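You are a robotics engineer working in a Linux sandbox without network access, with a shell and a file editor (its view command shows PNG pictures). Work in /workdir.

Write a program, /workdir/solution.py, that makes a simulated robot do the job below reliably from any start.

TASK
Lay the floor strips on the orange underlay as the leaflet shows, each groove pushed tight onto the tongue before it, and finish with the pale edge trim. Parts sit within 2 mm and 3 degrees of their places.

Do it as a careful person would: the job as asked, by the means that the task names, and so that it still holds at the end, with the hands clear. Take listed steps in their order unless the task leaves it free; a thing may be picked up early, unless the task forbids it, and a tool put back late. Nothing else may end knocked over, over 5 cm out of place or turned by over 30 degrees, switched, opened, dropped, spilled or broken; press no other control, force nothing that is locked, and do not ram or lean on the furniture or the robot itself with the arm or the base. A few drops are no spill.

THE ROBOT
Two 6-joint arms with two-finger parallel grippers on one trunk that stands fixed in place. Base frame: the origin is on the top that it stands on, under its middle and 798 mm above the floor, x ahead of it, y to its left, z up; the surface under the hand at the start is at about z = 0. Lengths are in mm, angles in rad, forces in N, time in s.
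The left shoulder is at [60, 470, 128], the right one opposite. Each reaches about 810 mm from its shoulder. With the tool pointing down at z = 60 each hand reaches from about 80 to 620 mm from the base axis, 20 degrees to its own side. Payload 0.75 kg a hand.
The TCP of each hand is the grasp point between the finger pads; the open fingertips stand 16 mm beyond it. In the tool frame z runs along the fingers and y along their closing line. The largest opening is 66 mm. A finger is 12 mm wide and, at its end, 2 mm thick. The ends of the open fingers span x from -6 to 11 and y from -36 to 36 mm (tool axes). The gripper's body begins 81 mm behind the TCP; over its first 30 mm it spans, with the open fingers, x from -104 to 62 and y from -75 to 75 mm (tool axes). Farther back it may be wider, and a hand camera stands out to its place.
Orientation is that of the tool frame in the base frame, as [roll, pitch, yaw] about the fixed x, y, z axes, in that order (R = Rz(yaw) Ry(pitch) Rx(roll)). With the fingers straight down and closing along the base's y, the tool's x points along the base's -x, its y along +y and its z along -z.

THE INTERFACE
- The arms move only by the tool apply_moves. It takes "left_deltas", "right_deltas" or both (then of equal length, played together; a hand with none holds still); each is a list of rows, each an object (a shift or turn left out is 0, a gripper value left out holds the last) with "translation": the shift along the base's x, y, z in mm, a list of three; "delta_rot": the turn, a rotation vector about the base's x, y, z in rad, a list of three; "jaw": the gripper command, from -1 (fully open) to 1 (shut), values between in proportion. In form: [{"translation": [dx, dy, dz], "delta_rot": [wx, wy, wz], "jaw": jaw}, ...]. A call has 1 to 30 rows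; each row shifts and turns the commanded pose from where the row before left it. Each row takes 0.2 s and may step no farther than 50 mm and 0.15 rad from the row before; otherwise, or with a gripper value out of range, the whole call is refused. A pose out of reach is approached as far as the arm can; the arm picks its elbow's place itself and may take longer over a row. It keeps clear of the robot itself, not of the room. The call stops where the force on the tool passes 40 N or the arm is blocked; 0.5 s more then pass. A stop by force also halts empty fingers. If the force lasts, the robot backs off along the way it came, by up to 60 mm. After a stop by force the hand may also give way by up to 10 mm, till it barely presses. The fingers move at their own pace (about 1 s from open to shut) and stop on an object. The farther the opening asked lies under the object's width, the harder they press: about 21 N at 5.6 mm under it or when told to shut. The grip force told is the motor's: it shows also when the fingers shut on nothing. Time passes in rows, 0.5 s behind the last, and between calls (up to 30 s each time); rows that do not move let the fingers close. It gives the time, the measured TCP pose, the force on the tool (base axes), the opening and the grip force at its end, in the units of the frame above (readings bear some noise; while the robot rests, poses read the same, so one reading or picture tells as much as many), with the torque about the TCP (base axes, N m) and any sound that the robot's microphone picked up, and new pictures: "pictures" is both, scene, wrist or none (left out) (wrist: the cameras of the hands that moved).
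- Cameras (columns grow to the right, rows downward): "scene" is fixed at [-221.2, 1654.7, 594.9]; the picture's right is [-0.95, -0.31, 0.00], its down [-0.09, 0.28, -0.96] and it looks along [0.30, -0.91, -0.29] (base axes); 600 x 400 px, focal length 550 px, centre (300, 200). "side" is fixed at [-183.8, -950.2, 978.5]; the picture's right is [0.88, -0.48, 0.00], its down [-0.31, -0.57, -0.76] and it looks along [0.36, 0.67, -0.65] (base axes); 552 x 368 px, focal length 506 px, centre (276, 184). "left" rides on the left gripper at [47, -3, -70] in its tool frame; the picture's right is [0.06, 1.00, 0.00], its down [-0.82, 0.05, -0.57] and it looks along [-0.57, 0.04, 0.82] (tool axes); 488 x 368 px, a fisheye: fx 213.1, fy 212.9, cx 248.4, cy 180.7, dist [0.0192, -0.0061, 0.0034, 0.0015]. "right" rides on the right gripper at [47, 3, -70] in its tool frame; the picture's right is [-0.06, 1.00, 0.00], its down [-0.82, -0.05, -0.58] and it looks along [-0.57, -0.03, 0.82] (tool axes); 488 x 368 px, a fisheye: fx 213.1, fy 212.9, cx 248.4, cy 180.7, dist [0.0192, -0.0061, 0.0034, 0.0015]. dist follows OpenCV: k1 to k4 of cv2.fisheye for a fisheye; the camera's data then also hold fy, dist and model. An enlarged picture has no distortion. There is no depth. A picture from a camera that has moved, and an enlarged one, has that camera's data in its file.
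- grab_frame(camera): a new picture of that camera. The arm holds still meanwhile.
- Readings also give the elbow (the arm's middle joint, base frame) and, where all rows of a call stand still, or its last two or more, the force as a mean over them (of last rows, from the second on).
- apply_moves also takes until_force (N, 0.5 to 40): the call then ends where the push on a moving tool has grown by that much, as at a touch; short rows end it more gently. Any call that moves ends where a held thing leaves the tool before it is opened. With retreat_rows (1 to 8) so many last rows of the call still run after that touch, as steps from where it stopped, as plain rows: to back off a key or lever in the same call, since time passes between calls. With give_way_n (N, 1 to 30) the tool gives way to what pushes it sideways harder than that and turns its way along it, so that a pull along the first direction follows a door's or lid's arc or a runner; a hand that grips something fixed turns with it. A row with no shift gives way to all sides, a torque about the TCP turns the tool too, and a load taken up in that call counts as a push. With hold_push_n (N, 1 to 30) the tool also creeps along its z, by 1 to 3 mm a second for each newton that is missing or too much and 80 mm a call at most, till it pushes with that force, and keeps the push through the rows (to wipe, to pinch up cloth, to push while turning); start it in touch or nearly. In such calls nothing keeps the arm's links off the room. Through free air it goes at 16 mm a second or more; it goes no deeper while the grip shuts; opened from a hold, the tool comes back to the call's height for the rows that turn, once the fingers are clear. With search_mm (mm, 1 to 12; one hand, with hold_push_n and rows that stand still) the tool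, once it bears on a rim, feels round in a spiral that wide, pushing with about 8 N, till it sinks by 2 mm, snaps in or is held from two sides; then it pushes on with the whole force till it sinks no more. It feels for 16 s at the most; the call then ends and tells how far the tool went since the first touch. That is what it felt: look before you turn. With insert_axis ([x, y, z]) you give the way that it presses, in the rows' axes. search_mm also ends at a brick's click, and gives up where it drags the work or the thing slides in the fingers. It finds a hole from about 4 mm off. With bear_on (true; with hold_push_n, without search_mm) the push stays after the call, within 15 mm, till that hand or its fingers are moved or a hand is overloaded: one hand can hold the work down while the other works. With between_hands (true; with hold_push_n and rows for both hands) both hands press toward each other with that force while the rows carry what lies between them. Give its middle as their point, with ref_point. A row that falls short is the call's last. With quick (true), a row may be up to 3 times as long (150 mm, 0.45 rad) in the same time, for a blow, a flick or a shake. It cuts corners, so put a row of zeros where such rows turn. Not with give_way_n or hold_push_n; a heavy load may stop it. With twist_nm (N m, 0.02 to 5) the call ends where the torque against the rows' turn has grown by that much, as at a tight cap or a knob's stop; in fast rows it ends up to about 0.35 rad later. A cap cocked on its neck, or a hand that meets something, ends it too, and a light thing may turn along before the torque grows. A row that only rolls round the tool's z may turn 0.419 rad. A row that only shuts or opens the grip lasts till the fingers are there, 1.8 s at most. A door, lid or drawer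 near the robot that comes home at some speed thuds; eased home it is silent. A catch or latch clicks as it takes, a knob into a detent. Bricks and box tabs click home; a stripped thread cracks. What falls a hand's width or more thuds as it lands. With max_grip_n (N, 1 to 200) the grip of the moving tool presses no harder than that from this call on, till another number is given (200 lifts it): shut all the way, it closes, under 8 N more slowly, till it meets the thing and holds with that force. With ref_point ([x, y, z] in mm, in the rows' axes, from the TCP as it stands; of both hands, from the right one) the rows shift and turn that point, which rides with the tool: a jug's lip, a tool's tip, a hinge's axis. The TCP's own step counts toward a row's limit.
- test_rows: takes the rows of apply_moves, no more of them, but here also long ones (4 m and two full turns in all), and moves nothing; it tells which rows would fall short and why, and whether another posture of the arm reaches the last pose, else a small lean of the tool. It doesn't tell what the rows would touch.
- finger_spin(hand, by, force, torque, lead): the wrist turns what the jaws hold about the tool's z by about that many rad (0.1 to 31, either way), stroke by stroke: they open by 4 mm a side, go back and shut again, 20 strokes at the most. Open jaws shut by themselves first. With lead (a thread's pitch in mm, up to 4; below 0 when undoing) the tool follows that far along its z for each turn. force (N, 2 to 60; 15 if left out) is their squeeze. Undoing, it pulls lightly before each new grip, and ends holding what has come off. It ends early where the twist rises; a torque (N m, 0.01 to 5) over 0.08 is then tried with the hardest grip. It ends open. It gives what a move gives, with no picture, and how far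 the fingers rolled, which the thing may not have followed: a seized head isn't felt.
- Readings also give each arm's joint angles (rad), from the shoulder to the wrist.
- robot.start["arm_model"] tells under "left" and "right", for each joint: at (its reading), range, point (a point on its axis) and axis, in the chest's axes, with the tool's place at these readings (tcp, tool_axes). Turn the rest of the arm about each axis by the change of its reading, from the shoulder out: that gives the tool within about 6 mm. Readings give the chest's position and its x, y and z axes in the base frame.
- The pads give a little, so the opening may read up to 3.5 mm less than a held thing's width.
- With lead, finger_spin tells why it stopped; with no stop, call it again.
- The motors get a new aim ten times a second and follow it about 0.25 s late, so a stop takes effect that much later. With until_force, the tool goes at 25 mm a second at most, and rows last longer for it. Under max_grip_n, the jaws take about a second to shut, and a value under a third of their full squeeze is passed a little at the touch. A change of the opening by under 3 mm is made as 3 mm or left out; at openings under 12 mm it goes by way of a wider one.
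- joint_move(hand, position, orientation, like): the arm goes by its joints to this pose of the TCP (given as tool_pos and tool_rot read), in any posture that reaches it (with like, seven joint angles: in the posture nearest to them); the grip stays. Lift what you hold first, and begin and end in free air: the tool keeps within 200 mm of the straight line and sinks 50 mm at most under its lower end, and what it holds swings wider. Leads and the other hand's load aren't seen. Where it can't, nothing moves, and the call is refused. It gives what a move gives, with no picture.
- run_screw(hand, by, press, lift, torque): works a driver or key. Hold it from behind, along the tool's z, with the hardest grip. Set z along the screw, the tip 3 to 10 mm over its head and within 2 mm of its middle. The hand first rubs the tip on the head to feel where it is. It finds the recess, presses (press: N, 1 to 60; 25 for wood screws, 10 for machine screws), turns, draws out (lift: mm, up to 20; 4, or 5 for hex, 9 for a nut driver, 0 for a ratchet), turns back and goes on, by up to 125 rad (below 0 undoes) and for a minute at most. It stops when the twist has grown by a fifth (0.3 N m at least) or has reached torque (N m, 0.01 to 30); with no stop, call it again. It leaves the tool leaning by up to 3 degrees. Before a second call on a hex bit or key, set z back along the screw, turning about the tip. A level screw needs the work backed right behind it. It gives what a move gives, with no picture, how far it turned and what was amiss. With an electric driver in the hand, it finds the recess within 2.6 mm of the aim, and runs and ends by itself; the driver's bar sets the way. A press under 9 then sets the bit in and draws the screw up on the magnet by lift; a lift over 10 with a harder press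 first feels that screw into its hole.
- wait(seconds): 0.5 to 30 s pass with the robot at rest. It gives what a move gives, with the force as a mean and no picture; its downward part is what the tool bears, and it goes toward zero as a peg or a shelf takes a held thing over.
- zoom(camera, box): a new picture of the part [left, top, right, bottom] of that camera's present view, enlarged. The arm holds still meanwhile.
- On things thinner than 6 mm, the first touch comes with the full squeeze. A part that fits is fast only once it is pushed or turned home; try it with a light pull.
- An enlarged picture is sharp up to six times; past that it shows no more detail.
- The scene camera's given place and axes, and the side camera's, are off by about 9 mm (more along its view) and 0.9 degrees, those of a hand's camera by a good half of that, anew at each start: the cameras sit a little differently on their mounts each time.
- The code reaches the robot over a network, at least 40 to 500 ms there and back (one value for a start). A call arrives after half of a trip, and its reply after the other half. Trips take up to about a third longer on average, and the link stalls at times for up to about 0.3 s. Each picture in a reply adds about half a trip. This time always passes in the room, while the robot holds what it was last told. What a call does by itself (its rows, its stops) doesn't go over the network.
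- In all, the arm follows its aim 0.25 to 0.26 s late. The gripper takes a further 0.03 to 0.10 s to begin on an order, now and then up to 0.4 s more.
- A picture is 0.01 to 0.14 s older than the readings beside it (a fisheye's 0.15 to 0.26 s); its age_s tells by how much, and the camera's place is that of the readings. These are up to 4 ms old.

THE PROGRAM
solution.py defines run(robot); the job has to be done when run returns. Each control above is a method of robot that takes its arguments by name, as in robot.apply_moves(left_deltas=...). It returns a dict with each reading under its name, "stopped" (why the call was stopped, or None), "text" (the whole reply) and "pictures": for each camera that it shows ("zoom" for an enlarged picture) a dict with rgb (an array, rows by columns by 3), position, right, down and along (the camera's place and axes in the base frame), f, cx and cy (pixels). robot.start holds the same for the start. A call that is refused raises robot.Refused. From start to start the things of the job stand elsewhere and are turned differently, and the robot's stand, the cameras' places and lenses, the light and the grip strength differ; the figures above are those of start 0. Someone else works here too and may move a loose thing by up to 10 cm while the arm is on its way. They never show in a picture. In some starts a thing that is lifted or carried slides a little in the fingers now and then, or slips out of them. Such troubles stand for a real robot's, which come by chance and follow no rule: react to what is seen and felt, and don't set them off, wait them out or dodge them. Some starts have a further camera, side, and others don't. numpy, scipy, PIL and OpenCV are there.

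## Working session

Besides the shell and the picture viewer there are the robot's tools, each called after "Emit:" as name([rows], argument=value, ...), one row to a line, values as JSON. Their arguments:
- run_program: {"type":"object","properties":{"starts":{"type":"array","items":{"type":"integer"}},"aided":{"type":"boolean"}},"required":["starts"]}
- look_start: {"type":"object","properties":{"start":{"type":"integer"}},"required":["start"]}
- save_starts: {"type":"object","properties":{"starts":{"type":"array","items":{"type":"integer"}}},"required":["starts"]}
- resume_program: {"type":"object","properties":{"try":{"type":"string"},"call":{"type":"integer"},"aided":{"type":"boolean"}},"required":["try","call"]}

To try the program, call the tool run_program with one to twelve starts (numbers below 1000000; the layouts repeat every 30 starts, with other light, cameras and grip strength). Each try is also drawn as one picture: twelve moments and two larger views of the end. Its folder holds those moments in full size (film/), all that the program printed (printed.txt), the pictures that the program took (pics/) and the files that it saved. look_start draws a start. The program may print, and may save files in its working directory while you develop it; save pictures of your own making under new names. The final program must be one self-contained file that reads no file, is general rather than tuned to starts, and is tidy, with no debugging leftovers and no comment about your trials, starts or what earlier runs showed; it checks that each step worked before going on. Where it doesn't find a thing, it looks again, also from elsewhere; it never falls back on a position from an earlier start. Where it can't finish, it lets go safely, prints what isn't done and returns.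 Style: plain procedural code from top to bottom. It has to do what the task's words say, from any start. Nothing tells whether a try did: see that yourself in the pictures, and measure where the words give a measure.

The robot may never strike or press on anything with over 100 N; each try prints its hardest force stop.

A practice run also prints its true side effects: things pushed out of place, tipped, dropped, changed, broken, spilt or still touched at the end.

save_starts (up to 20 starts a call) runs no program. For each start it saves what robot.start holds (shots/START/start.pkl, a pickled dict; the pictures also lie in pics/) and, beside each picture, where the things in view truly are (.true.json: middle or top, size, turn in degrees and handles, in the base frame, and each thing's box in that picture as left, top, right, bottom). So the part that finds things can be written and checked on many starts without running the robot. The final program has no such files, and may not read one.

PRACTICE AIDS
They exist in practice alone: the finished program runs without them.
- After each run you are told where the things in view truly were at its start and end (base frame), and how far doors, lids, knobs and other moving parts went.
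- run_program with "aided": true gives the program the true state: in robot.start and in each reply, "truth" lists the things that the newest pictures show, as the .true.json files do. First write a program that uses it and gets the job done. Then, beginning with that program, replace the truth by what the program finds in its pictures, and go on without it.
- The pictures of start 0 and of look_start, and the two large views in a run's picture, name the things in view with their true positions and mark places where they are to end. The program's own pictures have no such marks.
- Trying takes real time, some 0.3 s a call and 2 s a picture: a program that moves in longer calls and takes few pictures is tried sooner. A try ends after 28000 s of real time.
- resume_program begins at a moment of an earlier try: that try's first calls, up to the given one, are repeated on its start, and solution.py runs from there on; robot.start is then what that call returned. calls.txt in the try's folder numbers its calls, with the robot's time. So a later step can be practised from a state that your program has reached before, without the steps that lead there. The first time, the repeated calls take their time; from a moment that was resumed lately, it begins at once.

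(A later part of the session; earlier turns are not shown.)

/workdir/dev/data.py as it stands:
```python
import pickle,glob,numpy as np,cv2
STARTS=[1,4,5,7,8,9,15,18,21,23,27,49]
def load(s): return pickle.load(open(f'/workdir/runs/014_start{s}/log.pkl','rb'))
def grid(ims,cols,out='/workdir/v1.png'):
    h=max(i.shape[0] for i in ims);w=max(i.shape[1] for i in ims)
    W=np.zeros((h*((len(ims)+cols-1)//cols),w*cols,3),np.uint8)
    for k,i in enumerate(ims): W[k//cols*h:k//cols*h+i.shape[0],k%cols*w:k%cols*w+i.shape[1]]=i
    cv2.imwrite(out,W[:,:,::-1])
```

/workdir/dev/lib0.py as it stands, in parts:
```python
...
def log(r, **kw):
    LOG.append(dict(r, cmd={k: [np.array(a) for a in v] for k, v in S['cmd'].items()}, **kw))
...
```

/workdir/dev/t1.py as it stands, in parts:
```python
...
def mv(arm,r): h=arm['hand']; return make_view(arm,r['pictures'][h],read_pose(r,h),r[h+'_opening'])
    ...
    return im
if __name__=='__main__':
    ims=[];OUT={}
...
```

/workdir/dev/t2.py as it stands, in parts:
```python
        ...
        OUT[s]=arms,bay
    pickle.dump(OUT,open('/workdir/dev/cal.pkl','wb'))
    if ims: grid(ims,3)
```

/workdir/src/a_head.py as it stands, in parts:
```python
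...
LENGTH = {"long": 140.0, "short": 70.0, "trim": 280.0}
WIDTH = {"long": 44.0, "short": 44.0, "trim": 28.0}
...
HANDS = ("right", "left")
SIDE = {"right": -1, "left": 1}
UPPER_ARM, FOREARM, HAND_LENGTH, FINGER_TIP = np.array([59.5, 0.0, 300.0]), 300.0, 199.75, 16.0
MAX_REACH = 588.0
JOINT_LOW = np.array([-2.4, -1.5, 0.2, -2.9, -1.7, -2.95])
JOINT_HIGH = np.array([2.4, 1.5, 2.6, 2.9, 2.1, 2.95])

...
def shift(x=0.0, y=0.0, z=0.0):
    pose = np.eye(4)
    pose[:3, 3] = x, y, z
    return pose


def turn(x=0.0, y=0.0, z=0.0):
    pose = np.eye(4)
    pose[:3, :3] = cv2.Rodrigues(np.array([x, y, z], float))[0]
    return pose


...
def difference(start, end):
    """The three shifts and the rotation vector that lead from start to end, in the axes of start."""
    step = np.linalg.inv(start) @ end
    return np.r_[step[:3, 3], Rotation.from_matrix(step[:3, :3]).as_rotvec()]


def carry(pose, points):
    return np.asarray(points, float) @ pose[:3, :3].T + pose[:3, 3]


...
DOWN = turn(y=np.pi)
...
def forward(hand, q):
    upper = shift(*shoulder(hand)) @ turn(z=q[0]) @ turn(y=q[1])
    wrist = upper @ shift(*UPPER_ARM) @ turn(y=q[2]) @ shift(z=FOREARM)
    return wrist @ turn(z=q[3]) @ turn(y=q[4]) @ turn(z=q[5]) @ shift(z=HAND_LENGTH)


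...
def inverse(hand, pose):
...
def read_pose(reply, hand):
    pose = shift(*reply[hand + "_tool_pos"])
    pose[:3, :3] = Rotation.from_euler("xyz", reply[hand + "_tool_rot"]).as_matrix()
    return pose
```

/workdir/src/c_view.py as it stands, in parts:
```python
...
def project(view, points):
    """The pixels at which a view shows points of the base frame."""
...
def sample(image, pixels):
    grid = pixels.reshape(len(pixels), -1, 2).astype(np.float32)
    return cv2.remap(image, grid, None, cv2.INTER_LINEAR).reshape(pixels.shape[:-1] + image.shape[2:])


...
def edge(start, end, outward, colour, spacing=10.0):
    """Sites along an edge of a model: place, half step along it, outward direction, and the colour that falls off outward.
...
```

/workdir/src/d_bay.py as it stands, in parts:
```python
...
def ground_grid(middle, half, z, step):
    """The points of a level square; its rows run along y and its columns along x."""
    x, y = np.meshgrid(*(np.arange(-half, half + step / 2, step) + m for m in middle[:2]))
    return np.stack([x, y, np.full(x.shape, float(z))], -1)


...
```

```bash
cd /workdir && cat > src/e_part.py <<'EOF'
# ---------------------------------------------------------------- the parts

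def part_box(kind, margin=0.0):
    half = LENGTH[kind] / 2 + margin
    return box((-half, half), (-WIDTH[kind] / 2 - TONGUE[kind] - margin, WIDTH[kind] / 2 + margin), (-THICK, 0))


def part_sites(kind):
    """The four edges of a part's top face."""
    x, y = LENGTH[kind] / 2, WIDTH[kind] / 2
    sites = []
    for side in (-1, 1):
        sites += edge((3 - x, side * y, 0), (x - 3, side * y, 0), (0, side, 0), FACE, 8)
        sites += edge((side * x, 3 - y, 0), (side * x, y - 3, 0), (side, 0, 0), FACE, 5)
    return np.array(sites)


def fit_part(view, kind, pose, reaches=(6, 4, 2.5, 1.5), freedom=(8, 8, 5, 0.1, 0.1, 0.15)):
    """The pose of a part near a guess, and how well its worst side in view is borne out, from 0 to 1."""
    sites = part_sites(kind)
    pose, seen, found = fit(view, pose, sites, reaches, freedom)
    sides = [sites[:, 6 + axis] == side for axis in (0, 1) for side in (-1, 1)]
    shares = [found[side].sum() / seen[side].sum() for side in sides if seen[side].sum() >= 3]
    return pose, (0.5 * min(shares) + 0.5 * np.mean(shares) if len(shares) >= 3 else 0.0)


def search_parts(view, middle, half, z, kinds):
    """Looks for even, wood-coloured rectangles of the parts' sizes at the height z.  Gives (score, kind, pose), best first."""
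    step = 2.0
    pixels = project(view, ground_grid(middle, half, z, step))
    plan = np.log(sample(view["image"], pixels) + 12)
    red, green, blue = np.moveaxis(plan, -1, 0)
    wood = np.clip((red - blue - 0.12) / 0.15, 0, 1)
    pale = np.clip(((green - blue) - (red - green) * 1.2) / 0.15 + 0.5, 0, 1)
    layers = np.dstack([wood * pale, wood * (1 - pale), cv2.erode(sample(view["clear"], pixels), np.ones((3, 3)))]).astype(np.float32)
    size, found = plan.shape[:2], []

    def mean(image, length, width):
        return cv2.blur(image, (int(length / step) | 1, int(width / step) | 1), borderType=cv2.BORDER_CONSTANT)

    def edges(axis, length, width):
        change = mean(cv2.Sobel(turned, -1, 1 - axis, axis, scale=1 / 8), length, width)
        change = np.linalg.norm(change - 0.6 * change.mean(2, keepdims=True), axis=2) * (mean(clear, length, width) > 0.99)
        return change / (change + 0.012)

    for angle in np.arange(0, 180, 5.0):
        rotation = cv2.getRotationMatrix2D((half / step, half / step), angle, 1)
        turned = cv2.warpAffine(plan, rotation, size)
        yellow, brown, clear = cv2.split(cv2.warpAffine(layers, rotation, size))
        across, along = edges(0, 0, 22), edges(1, 26, 0)
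        ends = np.where(mean(clear, 6, 22) > 0.99, cv2.dilate(across, np.ones((1, 5))), 0.3)
        sides, shown = cv2.dilate(along, np.ones((3, 1))), (mean(clear, 26, 4) > 0.99).astype(np.float32)
        for kind in kinds:
            length, width = LENGTH[kind], WIDTH[kind]
            visible = mean(clear, length, width)
            side = mean(sides * shown, length - 24, 0) / (mean(shown, length - 24, 0) + 0.02)
            outline = np.ones(size)
            for way in (-1, 1):
                outline *= ndimage.shift(side, (way * width / 2 / step, 0), order=0)
                outline *= ndimage.shift(ends, (0, way * length / 2 / step), order=0)
            rough = cv2.dilate(mean(across, 0, 10), np.ones((1, int((length - 22) / step) | 1))) + mean(along, length - 24, width - 18)
            colour = mean((yellow if kind == "trim" else brown) * clear, length - 8, width - 8) / (mean(clear, length - 8, width - 8) + 0.02)
            score = (np.maximum(outline, 0) ** 0.25 - 0.4 * rough) * np.clip(colour * 1.4, 0, 1) * np.clip(visible * 2.5 - 0.6, 0, 1)
            for row, column in np.argwhere((score == cv2.dilate(score, np.ones((15, 15)))) & (score > 0.15)):
                pose = shift(*middle[:2], z) @ turn(z=np.radians(angle)) @ shift(column * step - half, row * step - half)
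                found.append((score[row, column], kind, pose))
    return best_apart(found)


def overlap(kind, pose, other_kind, other):
    """Whether two parts would lie partly in the same place."""
    core = np.linspace((10 - LENGTH[kind] / 2, 0, 0), (LENGTH[kind] / 2 - 10, 0, 0), 12)
    x, y, _ = np.abs(carry(np.linalg.inv(other) @ pose, core)).T
    return ((x < LENGTH[other_kind] / 2) & (y < WIDTH[other_kind] / 2 + 6)).any()


def best_apart(found):
    kept = []
    for entry in sorted(found, key=lambda entry: -entry[0]):
        if not any(overlap(*entry[1:], *other[1:]) for other in kept):
            kept.append(entry)
    return kept


EOF
sed -i 's/for f in (.a_head.,.c_view.,.d_bay.)/for f in ("a_head","c_view","d_bay","e_part")/' dev/t1.py
cat > dev/t3.py <<'EOF'
from t1 import *
CAL=pickle.load(open('/workdir/dev/cal.pkl','rb'))
def kind_of(t): return 'trim' if 'trim' in t['name'] else t['name'].split()[0]
def ppose(t):
    k=kind_of(t)
    return shift(*t['centre'])@turn(z=np.radians(t['yaw']-90))@shift(0,TONGUE[k]/2,7.5)
def outline(im,v,k,p,col,txt=''):
    x,y=LENGTH[k]/2,WIDTH[k]/2;c=np.array([[-x,-y,0],[x,-y,0],[x,y,0],[-x,y,0],[-x,-y,0]])
    P=np.concatenate([np.linspace(a,b,8) for a,b in zip(c,c[1:])]);q=project(v,carry(p,P))
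    cv2.polylines(im,[np.round(q*16).astype(np.int32)],True,col,1,cv2.LINE_AA,4)
    cv2.putText(im,txt,tuple(q.mean(0).astype(int)-[14,0]),0,.4,(255,255,255))
if __name__=='__main__':
    ims=[]
    for s in STARTS:
        L=load(s);arms,bay=CAL[s];T=[t for t in L[0]['truth'] if 'strip' in t['name'] or 'trim' in t['name']]
        F=[];t0=time.time()
        for r in L:
            if r['tag']=='survey':
                v=mv(arms[r['hand']],r);f=search_parts(v,v['tool'][:3,3]+[30,0,0],300,22,list(LENGTH))
                f=[e for e in f if (np.abs(difference(bay,e[2])[:2])>[BAY_X,BAY_Y]).any()]
                F+=f
        F=best_apart(F);o=[];used=set()
        for t in T:
            p=ppose(t);m=[(i,e) for i,e in enumerate(F) if np.linalg.norm((e[2]-p)[:2,3])<30 and e[1]==kind_of(t)]
            if m:
                used.add(m[0][0]);d=difference(p,m[0][1][2]);a=(np.degrees(d[5])+90)%180-90
                o.append('%s%.2f'%(kind_of(t)[0],m[0][1][0])+('(%.0f,%.0f)'%(np.hypot(*d[:2]),a) if np.hypot(*d[:2])>14 or abs(a)>6 else ''))
            else: o.append('%s-MISS%s'%(kind_of(t)[0],t['centre']))
        print(s,*o,'| false',*['%s%.2f(%d,%d)'%(e[1][0],e[0],*e[2][:2,3]) for i,e in enumerate(F) if i not in used][:4],'%.0fs'%(time.time()-t0),flush=True)
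EOF
cd dev && python3 t3.py
```

```text
1 l-MISS[290.0, -193.0, 17.0] l0.56 s0.58 l0.54 s0.63(4,9) l0.48 l0.57 s0.41 l0.56 s0.66 t0.41(15,0) | false s0.45(259,-196) s0.43(782,-443) s0.41(329,-195) l0.41(571,-443) 6s
4 l-MISS[290.0, -243.0, 17.0] l0.61 s0.55 l0.59 s0.61 l0.62 l0.58 s0.58(4,7) l0.60 s0.59 t-MISS[365.0, 175.0, 17.0] | false l0.55(323,-265) s0.43(790,-354) t0.42(311,171) s0.42(579,-564) 6s
5 l0.62 l0.54 s0.24 l0.58 s-MISS[335.0, 414.0, 14.0] l0.58 l0.59 s0.16 l0.57 s-MISS[405.0, 337.0, 17.0] t0.64 | false s0.48(594,-554) s0.44(496,-560) s0.43(789,-215) s0.35(667,-167) 6s
7 l0.58(11,-18) l0.61 s0.66 l0.60 s0.46(5,-10) l0.55 l0.60 s0.56 l0.62 s0.60(7,8) t0.64 | false l0.43(539,422) s0.41(650,-485) s0.41(496,-572) l0.39(162,325) 6s
8 l0.64(13,-8) l0.60 s0.64(10,7) l0.65 s0.72 l0.64 l0.59(16,-3) s0.60 l-MISS[516.0, -456.0, 17.0] s0.60(8,-9) t-MISS[365.0, 175.0, 17.0] | false s0.49(504,-436) s0.44(269,-557) l0.41(797,284) s0.41(342,607) 6s
9 l0.44(3,7) l0.62 s0.60(3,9) l0.60 s0.48 l0.51 l-MISS[558.0, -354.0, 17.0] s0.68 l0.58 s0.65 t0.43 | false s0.66(529,-356) l0.45(313,-479) s0.43(778,-485) s0.40(491,-568) 6s
15 l0.58 l0.60 s0.56 l0.55 s0.65 l0.56 l0.58 s0.59(4,11) l0.45(8,17) s0.60(2,9) t-MISS[325.0, 86.0, 17.0] | false t0.53(284,87) s0.48(283,548) s0.47(488,-676) s0.46(401,550) 7s
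18 l0.60(6,-8) l0.59 s0.56 l0.56 s0.64 l0.68 l0.58 s0.61 l-MISS[509.0, -457.0, 17.0] s0.64 t0.70 | false s0.52(534,-469) s0.50(536,367) s0.44(481,-452) s0.42(588,-611) 8s
21 l-MISS[290.0, -243.0, 17.0] l0.59 s0.64(4,8) l0.59 s0.64 l-MISS[460.0, -243.0, 17.0] l0.59 s0.60 l0.62 s0.62(3,8) t0.65 | false s0.59(249,-243) s0.53(425,-244) s0.51(323,-246) s0.47(489,-244) 6s
23 l-MISS[290.0, -243.0, 17.0] l0.60 s0.62 l-MISS[298.0, -455.0, 17.0] s0.70 l0.63 l0.60 s0.63 l0.62 s0.65 t-MISS[365.0, 175.0, 17.0] | false t0.52(282,170) s0.49(258,-247) s0.49(326,-247) s0.45(588,-563) 7s
27 l-MISS[290.0, -243.0, 17.0] l0.60 s0.57 l0.55 s0.67(10,-7) l0.53 l0.58 s0.58(8,7) l0.61 s0.75 t-MISS[365.0, 175.0, 17.0] | false s0.49(257,-242) s0.47(329,-246) s0.43(298,-559) s0.41(492,-573) 6s
49 l0.61(4,-13) l0.59 s0.58 l0.59 s0.32 l0.57 l0.58 s0.61 l0.57 s0.60 t-MISS[365.0, 125.0, 17.0] | false s0.44(371,368) s0.41(482,-622) s0.41(221,367) s0.39(655,371) 6s
```

```bash
cd /workdir/dev && cat > t4.py <<'EOF'
from t3 import *
ims=[]
for s,k in ((1,1),(4,1),(7,4),(49,4),(5,4),(21,1)):
    L=load(s);arms,bay=CAL[s];r=[r for r in L if r['tag']=='survey'][k];v=mv(arms[r['hand']],r)
    px=project(v,ground_grid(v['tool'][:3,3]+[30,0,0],246,22,1.3));im=sample(v['image'],px);c=sample(v['clear'],px)
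    pl=cv2.GaussianBlur(np.log(im+12),(0,0),.8);g=np.stack([cv2.Sobel(pl,-1,1,0,scale=1/8),cv2.Sobel(pl,-1,0,1,scale=1/8)])
    m=np.sqrt(((g-.6*g.mean(3,keepdims=True))**2).sum((0,3)))
    ims+=[(np.clip(im*150/np.percentile(im[c>0],80),0,255)*c[...,None]).astype(np.uint8),np.repeat((255*m/(m+.012)*c).astype(np.uint8)[...,None],3,2)]
grid(ims,4)
EOF
python3 t4.py
```

```text
(no output)
```

View /workdir/v1.png

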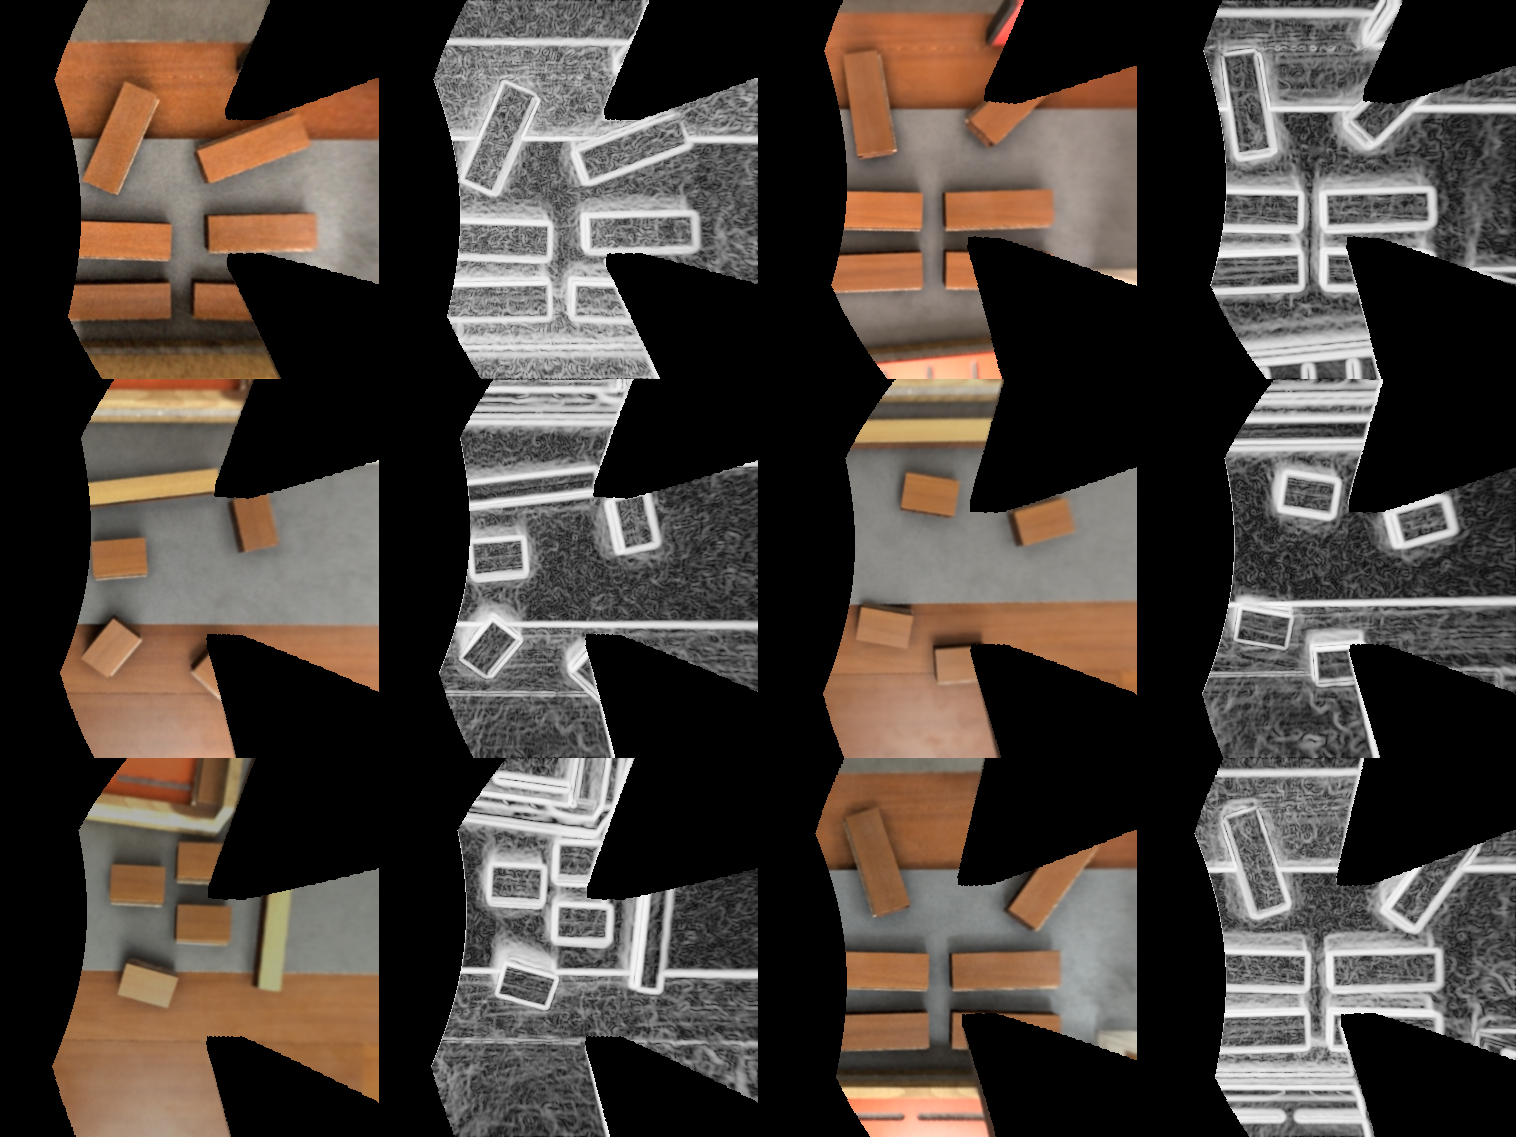

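```bash
cd /workdir && python3 - <<'EOF'
s=open('/workdir/src/e_part.py').read()
i=s.index('def fit_part');j=s.index('def overlap')
s=s[:i]+'''def fit_part(view, kind, pose, reaches=(5, 3.5, 2.5, 1.5), freedom=(8, 8, 4, 0.08, 0.08, 0.15)):
    """The pose of a part near a guess, and how well the view bears it out, from 0 to 1."""
    sites = part_sites(kind)
    pose, seen, found = fit(view, pose, sites, reaches, freedom)
    sides = [sites[:, 6 + axis] == side for axis in (0, 1) for side in (-1, 1)]
    shares = [found[side].sum() / seen[side].sum() for side in sides if seen[side].sum() >= 3]
    if len(shares) < 3:
        return pose, 0.0
    return pose, (min(shares) + np.mean(shares)) / 2 * (0.35 + 0.1 * len(shares) + 0.25 * seen.mean())


def search_parts(view, middle, half, z):
    """Looks for even, wood-coloured rectangles of the parts' sizes about the height z.  Gives (score, kind, pose), best first."""
    step, rim = 1.25, 7.0
    grid = ground_grid(middle, half, z, step)
    pixels = project(view, grid)
    plan = cv2.GaussianBlur(np.log(sample(view["image"], pixels) + 12), (0, 0), 0.8)
    slopes = np.array(np.gradient(plan, axis=(0, 1)))
    change = np.sqrt(np.square(slopes - 0.6 * slopes.mean(3, keepdims=True)).sum((0, 3)))
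    wood = (plan[..., 0] - plan[..., 2] > 0.1) & (sample(view["clear"], pixels) > 0)
    guesses = []
    for limit in np.geomspace(0.05, 0.006, 8):
        even = cv2.morphologyEx(((change < limit) & wood).astype(np.uint8), cv2.MORPH_OPEN, np.ones((3, 3)))
        for outline in cv2.findContours(even, cv2.RETR_LIST, cv2.CHAIN_APPROX_SIMPLE)[0]:
            (column, row), sides, angle = cv2.minAreaRect(outline)
            length, width = max(sides) * step + rim, min(sides) * step + rim
            if length < 52 or cv2.contourArea(outline) < 0.72 * sides[0] * sides[1]:
                continue
            pose = shift(*grid[0, 0] + [column * step, row * step, 0]) @ turn(z=np.radians(angle + 90 * (sides[0] < sides[1])))
            for kind in LENGTH:
                spare = LENGTH[kind] - length
                if abs(width - WIDTH[kind]) < 9 and -14 < spare < 0.55 * LENGTH[kind]:
                    for x in [0] * (spare < 22) + [-spare / 2, spare / 2] * (spare > 10):
                        if not any(kind == other and np.linalg.norm(difference(known, pose @ shift(x))[:2]) < 3 for other, known in guesses):
                            guesses.append((kind, pose @ shift(x)))
    fits = [(*fit_part(view, kind, pose), kind) for kind, pose in guesses]
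    return best_apart([(score, kind, pose) for pose, score, kind in fits if score > 0.45])


'''+s[j:]
open('/workdir/src/e_part.py','w').write(s)
EOF
sed -i "s/,300,22,list(LENGTH))/,300,22)/" dev/t3.py; cd dev && python3 t3.py
```

```text
1 l0.84 l0.92 s1.00 l1.00 s1.00 l1.00 l0.96 s1.00 l1.00 s1.00 t0.78 | false t0.76(614,-537) l0.70(462,-506) t0.67(412,160) t0.65(794,-232) 1s
4 l0.83 l0.96 s0.97 l1.00 s1.00 l0.85 l0.89 s1.00 l1.00 s1.00 t0.76 | false s0.81(487,-569) t0.77(606,-598) s0.74(569,-561) l0.63(165,277) 1s
5 l0.95 l0.96 s1.00 l0.91 s1.00 l1.00 l1.00 s0.84 l0.98 s1.00 t1.00 | false t0.78(614,-597) l0.68(394,-595) s0.60(141,652) l0.54(174,-325) 1s
7 l0.83 l0.93 s1.00 l1.00 s-MISS[293.0, 312.0, 17.0] l0.92 l0.93 s1.00 l1.00 s1.00 t0.84 | false l0.82(168,-329) l0.78(261,310) l0.68(803,-327) t0.64(217,-597) 1s
8 l0.78 l1.00 s0.96 l1.00 s1.00 l1.00 l0.89 s1.00 l0.98 s1.00 t-MISS[365.0, 175.0, 17.0] | false t0.78(290,-594) t0.78(300,-629) t0.75(287,-173) l0.71(464,-560) 1s
9 l0.84 l1.00 s1.00 l0.96 s1.00 l0.96 l0.93 s1.00 l1.00 s0.94 t0.78 | false s1.00(488,-561) l0.90(161,-329) l0.73(398,-600) t0.61(791,-279) 1s
15 l0.92 l1.00 s0.92 l0.77 s1.00 l0.96 l1.00 s0.98 l0.83 s1.00 t0.76 | false s0.80(665,-278) s0.73(492,-656) t0.66(182,-690) t0.62(794,-493) 1s
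18 l0.84 l0.96 s1.00 l0.92 s1.00 l0.93 l0.93 s1.00 l0.82 s0.98 t1.00 | false s0.81(502,-617) s0.78(568,-611) l0.69(144,449) t0.66(610,-649) 1s
21 l0.79 l0.93 s1.00 l1.00 s1.00 l0.97 l1.00 s0.64 l1.00 s1.00 t1.00 | false l0.72(454,-563) l0.63(311,-603) t0.61(791,-297) 1s
23 l0.84 l0.96 s1.00 l0.85 s0.78 l0.96 l0.96 s1.00 l1.00 s1.00 t-MISS[365.0, 175.0, 17.0] | false t0.81(288,171) s0.74(585,-564) s0.61(497,-563) t0.58(793,-377) 1s
27 l-MISS[290.0, -243.0, 17.0] l0.89 s-MISS[288.0, 289.0, 17.0] l0.98 s0.92 l1.00 l1.00 s0.98 l1.00 s0.84 t0.77 | false s0.92(490,-566) l0.81(325,-247) l0.78(166,-327) l0.76(264,303) 1s
49 l0.81 l0.93 s1.00 l1.00 s1.00 l0.94 l0.89 s1.00 l1.00 s0.84 t-MISS[365.0, 125.0, 17.0] | false s0.83(479,-616) t0.77(437,-673) t0.77(453,-646) t0.65(787,-452) 1s
```

```bash
cd /workdir/dev && cat > t5.py <<'EOF'
from t3 import *
rows=[];crops=[]
for s in STARTS:
    L=load(s);arms,bay=CAL[s];o=[]
    for r in L:
        if r['tag']=='close':
            v=mv(arms[r['hand']],r);t=r['target'];k=kind_of(t);p=ppose(t)
            f=[e for e in search_parts(v,v['tool'][:3,3],150,22) if overlap(k,p,*e[1:])]
            if not f or f[0][1]!=k: o.append('[%s MISS %s]'%(k,[e[:2] for e in f]));continue
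            sc,_,q=f[0]
            q,sc=fit_part(v,k,q,(3,2,1.5),(8,8,8,.15,.15,.15))
            if q[:3,1]@p[:3,1]<0: q=q@turn(z=np.pi)
            d=difference(p,q);tl=np.degrees(np.arccos(q[2,2]))
            col=np.log(sample(v['image'],project(v,carry(q,ground_grid((0,0),9,0,3))))+12).mean((0,1))
            o.append('[%s %.2f dz%.1f t%.0f/%d c%.2f,%.2f]'%(k[0],sc,d[2],tl,t['tilt'],col[0]-col[1],col[1]-col[2]))
            if k!='trim':
                x,y=np.meshgrid(np.arange(-34,34.1,.5),np.arange(-30,30.1,.5));im=sample(v['image'],project(v,carry(q,np.stack([y,x,0*x-6],-1))))
                crops.append(np.clip(im*150/im[:,50:80,0].mean(),0,255).astype(np.uint8)[30:90])
    print(s,*o)
grid(crops,10)
EOF
python3 t5.py
```

```text
1 [l 0.62 dz4.2 t4/0 c0.43,0.46] [l 1.00 dz2.4 t2/0 c0.44,0.45] [l 0.96 dz2.2 t2/0 c0.46,0.50] [l 1.00 dz-0.9 t1/0 c0.42,0.45] [t 0.84 dz2.4 t0/0 c0.21,0.46] [s 1.00 dz2.4 t11/8 c0.31,0.26] [s 1.00 dz1.5 t3/0 c0.38,0.38] [s 1.00 dz2.2 t3/0 c0.38,0.36]
4 [l 0.93 dz-0.6 t5/7 c0.48,0.44] [l 1.00 dz3.7 t5/7 c0.45,0.41] [l 0.74 dz0.6 t2/0 c0.49,0.49] [l 0.89 dz0.2 t3/0 c0.46,0.45] [t 0.84 dz2.1 t1/0 c0.27,0.48] [s 1.00 dz2.9 t5/3 c0.42,0.37] [s 1.00 dz1.7 t4/0 c0.48,0.44] [s 1.00 dz0.9 t2/0 c0.47,0.49]
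5 [l 0.94 dz3.6 t9/7 c0.43,0.47] [l 0.96 dz1.8 t2/0 c0.46,0.54] [l 0.85 dz1.5 t3/0 c0.43,0.48] [l 0.96 dz-0.2 t1/0 c0.43,0.49] [t 0.83 dz-0.3 t1/0 c0.11,0.40] [s 1.00 dz1.8 t10/11 c0.25,0.37] [s 0.92 dz0.4 t2/0 c0.39,0.52] [s 1.00 dz0.8 t2/0 c0.37,0.49]
7 [l 0.82 dz1.8 t3/0 c0.46,0.51] [l 0.96 dz1.1 t3/0 c0.42,0.45] [l 0.93 dz1.1 t3/0 c0.42,0.44] [l 0.96 dz-0.7 t1/0 c0.42,0.44] [t 0.83 dz1.3 t2/0 c0.19,0.46] [s 1.00 dz4.9 t4/0 c0.39,0.42] [s 0.92 dz4.0 t10/8 c0.36,0.38] [s 1.00 dz3.6 t4/0 c0.37,0.39]
8 [l 0.96 dz4.6 t4/0 c0.39,0.40] [l 1.00 dz3.0 t3/0 c0.41,0.45] [l 0.80 dz3.3 t3/0 c0.39,0.43] [l 0.89 dz2.8 t3/0 c0.39,0.43] [t 0.84 dz0.3 t1/0 c0.24,0.47] [short MISS [(np.float64(0.6516544117647058), 'long')]] [s 1.00 dz-1.8 t1/0 c0.42,0.40] [s 1.00 dz0.3 t2/0 c0.40,0.34]
9 [l 0.71 dz8.5 t8/10 c0.43,0.45] [l 0.96 dz3.7 t2/0 c0.40,0.41] [l 0.82 dz6.1 t5/0 c0.42,0.46] [l 0.96 dz2.6 t3/0 c0.41,0.45] [t 0.83 dz1.9 t3/0 c0.19,0.45] [s 1.00 dz2.0 t7/10 c0.36,0.41] [s 1.00 dz3.5 t4/0 c0.38,0.41] [s 1.00 dz4.6 t3/0 c0.39,0.49]
15 [l 0.85 dz6.8 t6/6 c0.37,0.39] [l 0.91 dz4.8 t3/0 c0.40,0.42] [l 0.85 dz5.4 t1/0 c0.41,0.45] [l 0.93 dz5.0 t3/0 c0.38,0.41] [t 0.83 dz1.7 t2/0 c0.19,0.41] [s 0.92 dz1.8 t5/8 c0.38,0.39] [s 0.92 dz5.3 t3/0 c0.41,0.42] [s 1.00 dz4.6 t2/0 c0.39,0.42]
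18 [l 0.93 dz1.9 t5/8 c0.47,0.47] [l 0.74 dz6.3 t6/0 c0.49,0.47] [l 0.82 dz2.5 t3/0 c0.50,0.53] [l 0.89 dz2.5 t3/0 c0.48,0.48] [t 0.83 dz-0.4 t6/4 c0.21,0.41] [s 1.00 dz2.6 t4/0 c0.51,0.50] [s 1.00 dz3.4 t5/0 c0.53,0.53]
21 [l 1.00 dz0.3 t7/6 c0.36,0.40] [l 0.96 dz1.3 t2/0 c0.37,0.39] [l 0.88 dz2.1 t2/0 c0.39,0.44] [l 0.78 dz6.8 t8/0 c0.37,0.40] [t 0.84 dz0.0 t1/0 c0.06,0.40] [s 1.00 dz3.0 t12/9 c0.33,0.32] [s 1.00 dz1.5 t4/0 c0.47,0.48] [s 0.92 dz2.4 t3/0 c0.46,0.50]
23 [l 0.96 dz0.9 t2/0 c0.47,0.46] [l 1.00 dz1.6 t2/0 c0.46,0.49] [l 1.00 dz1.7 t3/0 c0.45,0.47] [l 0.92 dz0.6 t3/0 c0.43,0.42] [t 0.83 dz1.5 t0/0 c0.23,0.45] [s 1.00 dz3.4 t5/12 c0.41,0.47] [s 1.00 dz3.1 t10/8 c0.34,0.32] [s 1.00 dz2.7 t3/0 c0.44,0.46]
27 [l 1.00 dz1.6 t2/0 c0.40,0.39] [l 0.96 dz2.1 t3/0 c0.42,0.45] [l 0.85 dz2.1 t3/0 c0.41,0.44] [l 0.93 dz2.0 t3/0 c0.41,0.44] [t 0.84 dz2.3 t1/0 c0.18,0.42] [s 0.84 dz6.5 t12/14 c0.28,0.28] [s 1.00 dz3.6 t6/0 c0.37,0.45] [s 1.00 dz2.2 t3/0 c0.36,0.37]
49 [l 0.82 dz2.6 t3/0 c0.46,0.50] [l 0.96 dz2.4 t3/0 c0.43,0.46] [l 1.00 dz2.3 t2/0 c0.44,0.47] [l 0.96 dz2.2 t3/0 c0.41,0.42] [t 0.84 dz2.2 t1/0 c0.17,0.42] [s 1.00 dz2.5 t6/4 c0.37,0.41] [s 0.84 dz10.2 t11/0 c0.38,0.47] [s 1.00 dz2.8 t4/0 c0.40,0.46]
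```

View /workdir/v1.png

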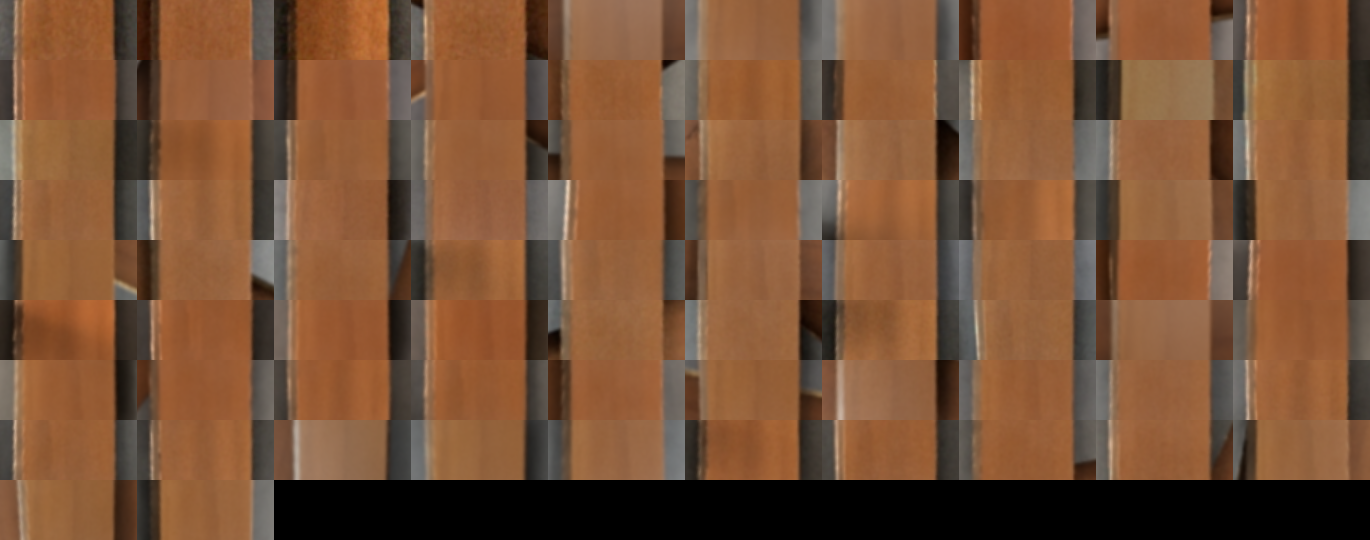

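```bash
cd /workdir/dev && cat > t6.py <<'EOF'
from t3 import *
D=[]
for s in STARTS:
    L=load(s);arms,bay=CAL[s]
    for r in L:
        if r['tag']=='close' and r['target']['tilt']==0:
            v=mv(arms[r['hand']],r);t=r['target'];k=kind_of(t);p=ppose(t)
            f=[e for e in search_parts(v,v['tool'][:3,3],150,22) if overlap(k,p,*e[1:])]
            if f and f[0][1]==k and f[0][0]>.8:
                q=f[0][2]
                if q[:3,1]@p[:3,1]<0: q=q@turn(z=np.pi)
                D.append((v,k,q,p))
for w in (44,45,45.5,46):
    WIDTH['long']=WIDTH['short']=w;WIDTH['trim']=w-17
    for kk in LENGTH:
        E=[]
        for v,k,q,p in D:
            if k==kk:
                q,_=fit_part(v,k,q,(2,1.5,1.5),(8,8,8,.15,.15,.15));n=q[2,:2]*57;sg=np.sign(q[:3,0]@v['tool'][:3,0])
                E.append([q[2,3]-p[2,3],n[0]*sg,n[1],n[1]*sg])
        print(w,kk,len(E),'median dz,pitch,roll(part),roll(tool)',np.median(E,0),'mad',1.48*np.median(np.abs(E-np.median(E,0)),0))
EOF
python3 t6.py
cat > /workdir/src/b_move.py <<'EOF'
# ---------------------------------------------------------------- moving the arms

def joints(job, hand):
    """The true joint angles."""
    return inverse(hand, read_pose(job["reply"], hand)) + job["arms"][hand]["offsets"]


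def tool(job, hand):
    """The true pose of the TCP."""
    return forward(hand, joints(job, hand))


def opening(job, hand):
    return job["reply"][hand + "_opening"]


def slack(q):
    """How far each joint sags from its command, and how far friction lets it trail on either side of that."""
    upper, fore = turn(y=q[1])[:3, :3], turn(y=q[1] + q[2])[:3, :3]
    wrist = fore @ turn(z=q[3])[:3, :3]
    fingers = (wrist @ turn(y=q[4])[:3, :3])[:, 2]
    lever = (1.8 * (upper @ UPPER_ARM)[0] + FOREARM * fore[0, 2] + 60 * fingers[0]) / 600
    moment = np.cross(fingers, [0, 0, -1])
    sag = np.array([0, 3 + 19 * lever, 3, 9 * moment @ fore[:, 2], 3 + 6 * moment @ wrist[:, 1], 0])
    return sag / 1000, np.array([3.5, 10 + 10.5 * abs(lever), 10, 3, 5, 4.5]) / 1000


def play(job, hand, rows):
    """Plays rows; tells whether they all ran.  After a stop the commanded pose is no longer known exactly."""
    for first in range(0, len(rows), 30):
        job["reply"] = job["robot"].apply_moves(**{hand + "_deltas": rows[first:first + 30]})
        if job["reply"]["stopped"] or "out of reach" in job["reply"]["text"]:
            job["arms"][hand].update(command=read_pose(job["reply"], hand), goal=joints(job, hand), known=False)
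            return False
    return True


def jaw_for(width):
    return float(np.clip(1 - width / 33.0, -1, 1))


def set_jaws(job, hand, width):
    play(job, hand, [{"jaw": jaw_for(width)}])


def swing(job, hand, goal):
    """Goes through free air by the joints, which also makes the commanded pose known."""
    arm = job["arms"][hand]
    command = forward(hand, inverse(hand, goal) - arm["offsets"])
    job["reply"] = job["robot"].joint_move(hand=hand, position=command[:3, 3].tolist(), like=job["reply"][hand + "_joint angles"],
                                           orientation=Rotation.from_matrix(command[:3, :3]).as_euler("xyz").tolist())
    arm.update(command=command, goal=inverse(hand, goal), known=True)


def move(job, hand, goal, step=35.0, touching=False, width=None):
    """Goes straight to a true pose, step mm a row, leading each joint by what its sag and friction take.

    A move that may touch something goes on from the last goal; a free one corrects and learns from what is read.
    """
    arm = job["arms"][hand]
    first, last = arm["goal"] if touching else joints(job, hand), inverse(hand, goal)
    start = forward(hand, first)
    count = int(max(np.linalg.norm(goal[:3, 3] - start[:3, 3]) / step, np.abs(last - first)[3:].max() / 0.13)) + 1
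    rows, before = [], first
    for share in np.linspace(0, 1, count + 1)[1:]:
        between = start + share * (goal - start)
        between[:3, 2] /= np.linalg.norm(between[:3, 2])
        q = np.r_[inverse(hand, between)[:5], first[5] + share * (last[5] - first[5])]
        way = np.clip((q - before) * count / 0.002, -1, 1)
        sag, friction = slack(q)
        lead = way * friction - sag + arm["lead"][0] * (1 - way) / 2 + arm["lead"][1] * (1 + way) / 2
        command = forward(hand, q + lead - arm["offsets"])
        translation = command[:3, 3] - arm["command"][:3, 3]
        rotation = Rotation.from_matrix(command[:3, :3] @ arm["command"][:3, :3].T).as_rotvec()
        parts = int(max(np.linalg.norm(translation) / 49.5, np.linalg.norm(rotation) / 0.149)) + 1
        rows += [{"translation": (translation / parts).tolist(), "delta_rot": (rotation / parts).tolist()} for _ in range(parts)]
        arm["command"], before = command, q
    if width is not None:
        rows[0]["jaw"] = jaw_for(width)
    arm["goal"] = last
    if not play(job, hand, rows):
        return False
    if arm["known"] and not touching:
        miss = np.clip(last - joints(job, hand), -0.006, 0.006)
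        arm["lead"] = np.clip(arm["lead"] + 0.6 * miss * np.array([way == -1, way == 1]), -0.015, 0.015)
    return True


def raised(pose, z):
    """The pose, lifted to the height z if it is lower."""
    return shift(z=max(z - pose[2, 3], 0)) @ pose


def travel(job, hand, goal, width=None):
    """Goes up, over and down to a pose, with the other hand out of the way; tells whether it got there."""
    for other in HANDS:
        if other != hand and not job["arms"][other]["parked"]:
            park(job, other)
    job["arms"][hand]["parked"] = False
    if tool(job, hand)[2, 3] < CLEAR_Z - 12 and not move(job, hand, raised(tool(job, hand), CLEAR_Z), 20):
        return False
    if not job["arms"][hand]["known"]:
        swing(job, hand, raised(tool(job, hand), CLEAR_Z + 20))
    if goal[2, 3] < CLEAR_Z - 12:
        return move(job, hand, raised(goal, CLEAR_Z), width=width) and move(job, hand, goal, 20)
    return move(job, hand, goal, width=width)


def park(job, hand):
    """Takes a hand up and out to its own side."""
    if tool(job, hand)[2, 3] < CLEAR_Z - 12:
        move(job, hand, raised(tool(job, hand), CLEAR_Z), 20)
    swing(job, hand, shift(270, 400 * SIDE[hand], 220) @ DOWN)
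    job["arms"][hand]["parked"] = True


EOF
cd /workdir && python3 - <<'EOF'
s=open('src/a_head.py').read()
s=s.replace("MAX_REACH = 588.0\n","MAX_REACH = 588.0\nCLEAR_Z = 105.0\n")
open('src/a_head.py','w').write(s)
import pickle
L=pickle.load(open('runs/014_start1/log.pkl','rb'));print([k for k in L[1].keys()]);print(L[1]['right_joint angles'])
EOF
```

```text
44 long 39 median dz,pitch,roll(part),roll(tool) [2.01 2.31 0.25 0.3 ] mad [0.98 0.65 0.73 0.59]
44 short 23 median dz,pitch,roll(part),roll(tool) [ 2.57  3.03 -0.04 -0.04] mad [1.73 1.12 0.72 0.73]
44 trim 11 median dz,pitch,roll(part),roll(tool) [ 6.42 -0.1   0.58 -0.09] mad [1.16 0.58 1.51 1.21]
45 long 39 median dz,pitch,roll(part),roll(tool) [ 0.3   0.57  0.22 -0.03] mad [0.89 0.32 0.61 0.72]
45 short 23 median dz,pitch,roll(part),roll(tool) [-0.2   0.47 -0.06  0.29] mad [1.75 1.3  0.65 0.5 ]
45 trim 11 median dz,pitch,roll(part),roll(tool) [ 1.67 -0.29  0.12 -0.76] mad [0.76 0.78 1.82 0.95]
45.5 long 39 median dz,pitch,roll(part),roll(tool) [-0.65 -0.34  0.07 -0.01] mad [0.91 0.4  0.61 0.55]
45.5 short 23 median dz,pitch,roll(part),roll(tool) [-1.08 -0.71 -0.19  0.31] mad [1.76 1.04 0.78 0.59]
45.5 trim 11 median dz,pitch,roll(part),roll(tool) [-0.62 -0.51  0.04  0.22] mad [0.88 0.41 1.43 1.58]
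46 long 39 median dz,pitch,roll(part),roll(tool) [-1.61 -1.22 -0.13  0.  ] mad [0.85 0.47 0.94 1.03]
46 short 23 median dz,pitch,roll(part),roll(tool) [-2.08 -1.81 -0.56  0.68] mad [1.9  1.4  1.03 1.21]
46 trim 11 median dz,pitch,roll(part),roll(tool) [-2.94 -0.66  0.67  0.13] mad [0.39 0.28 2.26 2.29]
['stopped', 'text', 't', 'left_tool_pos', 'left_tool_rot', 'left_wrist_force', 'left_mean force', 'left_wrist_torque', 'left_opening', 'left_finger_force', 'left_joint angles', 'left_elbow', 'right_tool_pos', 'right_tool_rot', 'right_wrist_force', 'right_mean force', 'right_wrist_torque', 'right_opening', 'right_finger_force', 'right_joint angles', 'right_elbow', "right joints allow a turn about the tool's z of", 'chest position', 'chest axes', 'truth', 'pictures', 'cmd', 'hand', 'tag']
[0.937, 0.628, 0.0, 0.789, 0.0, 1.744, 0.935]
```

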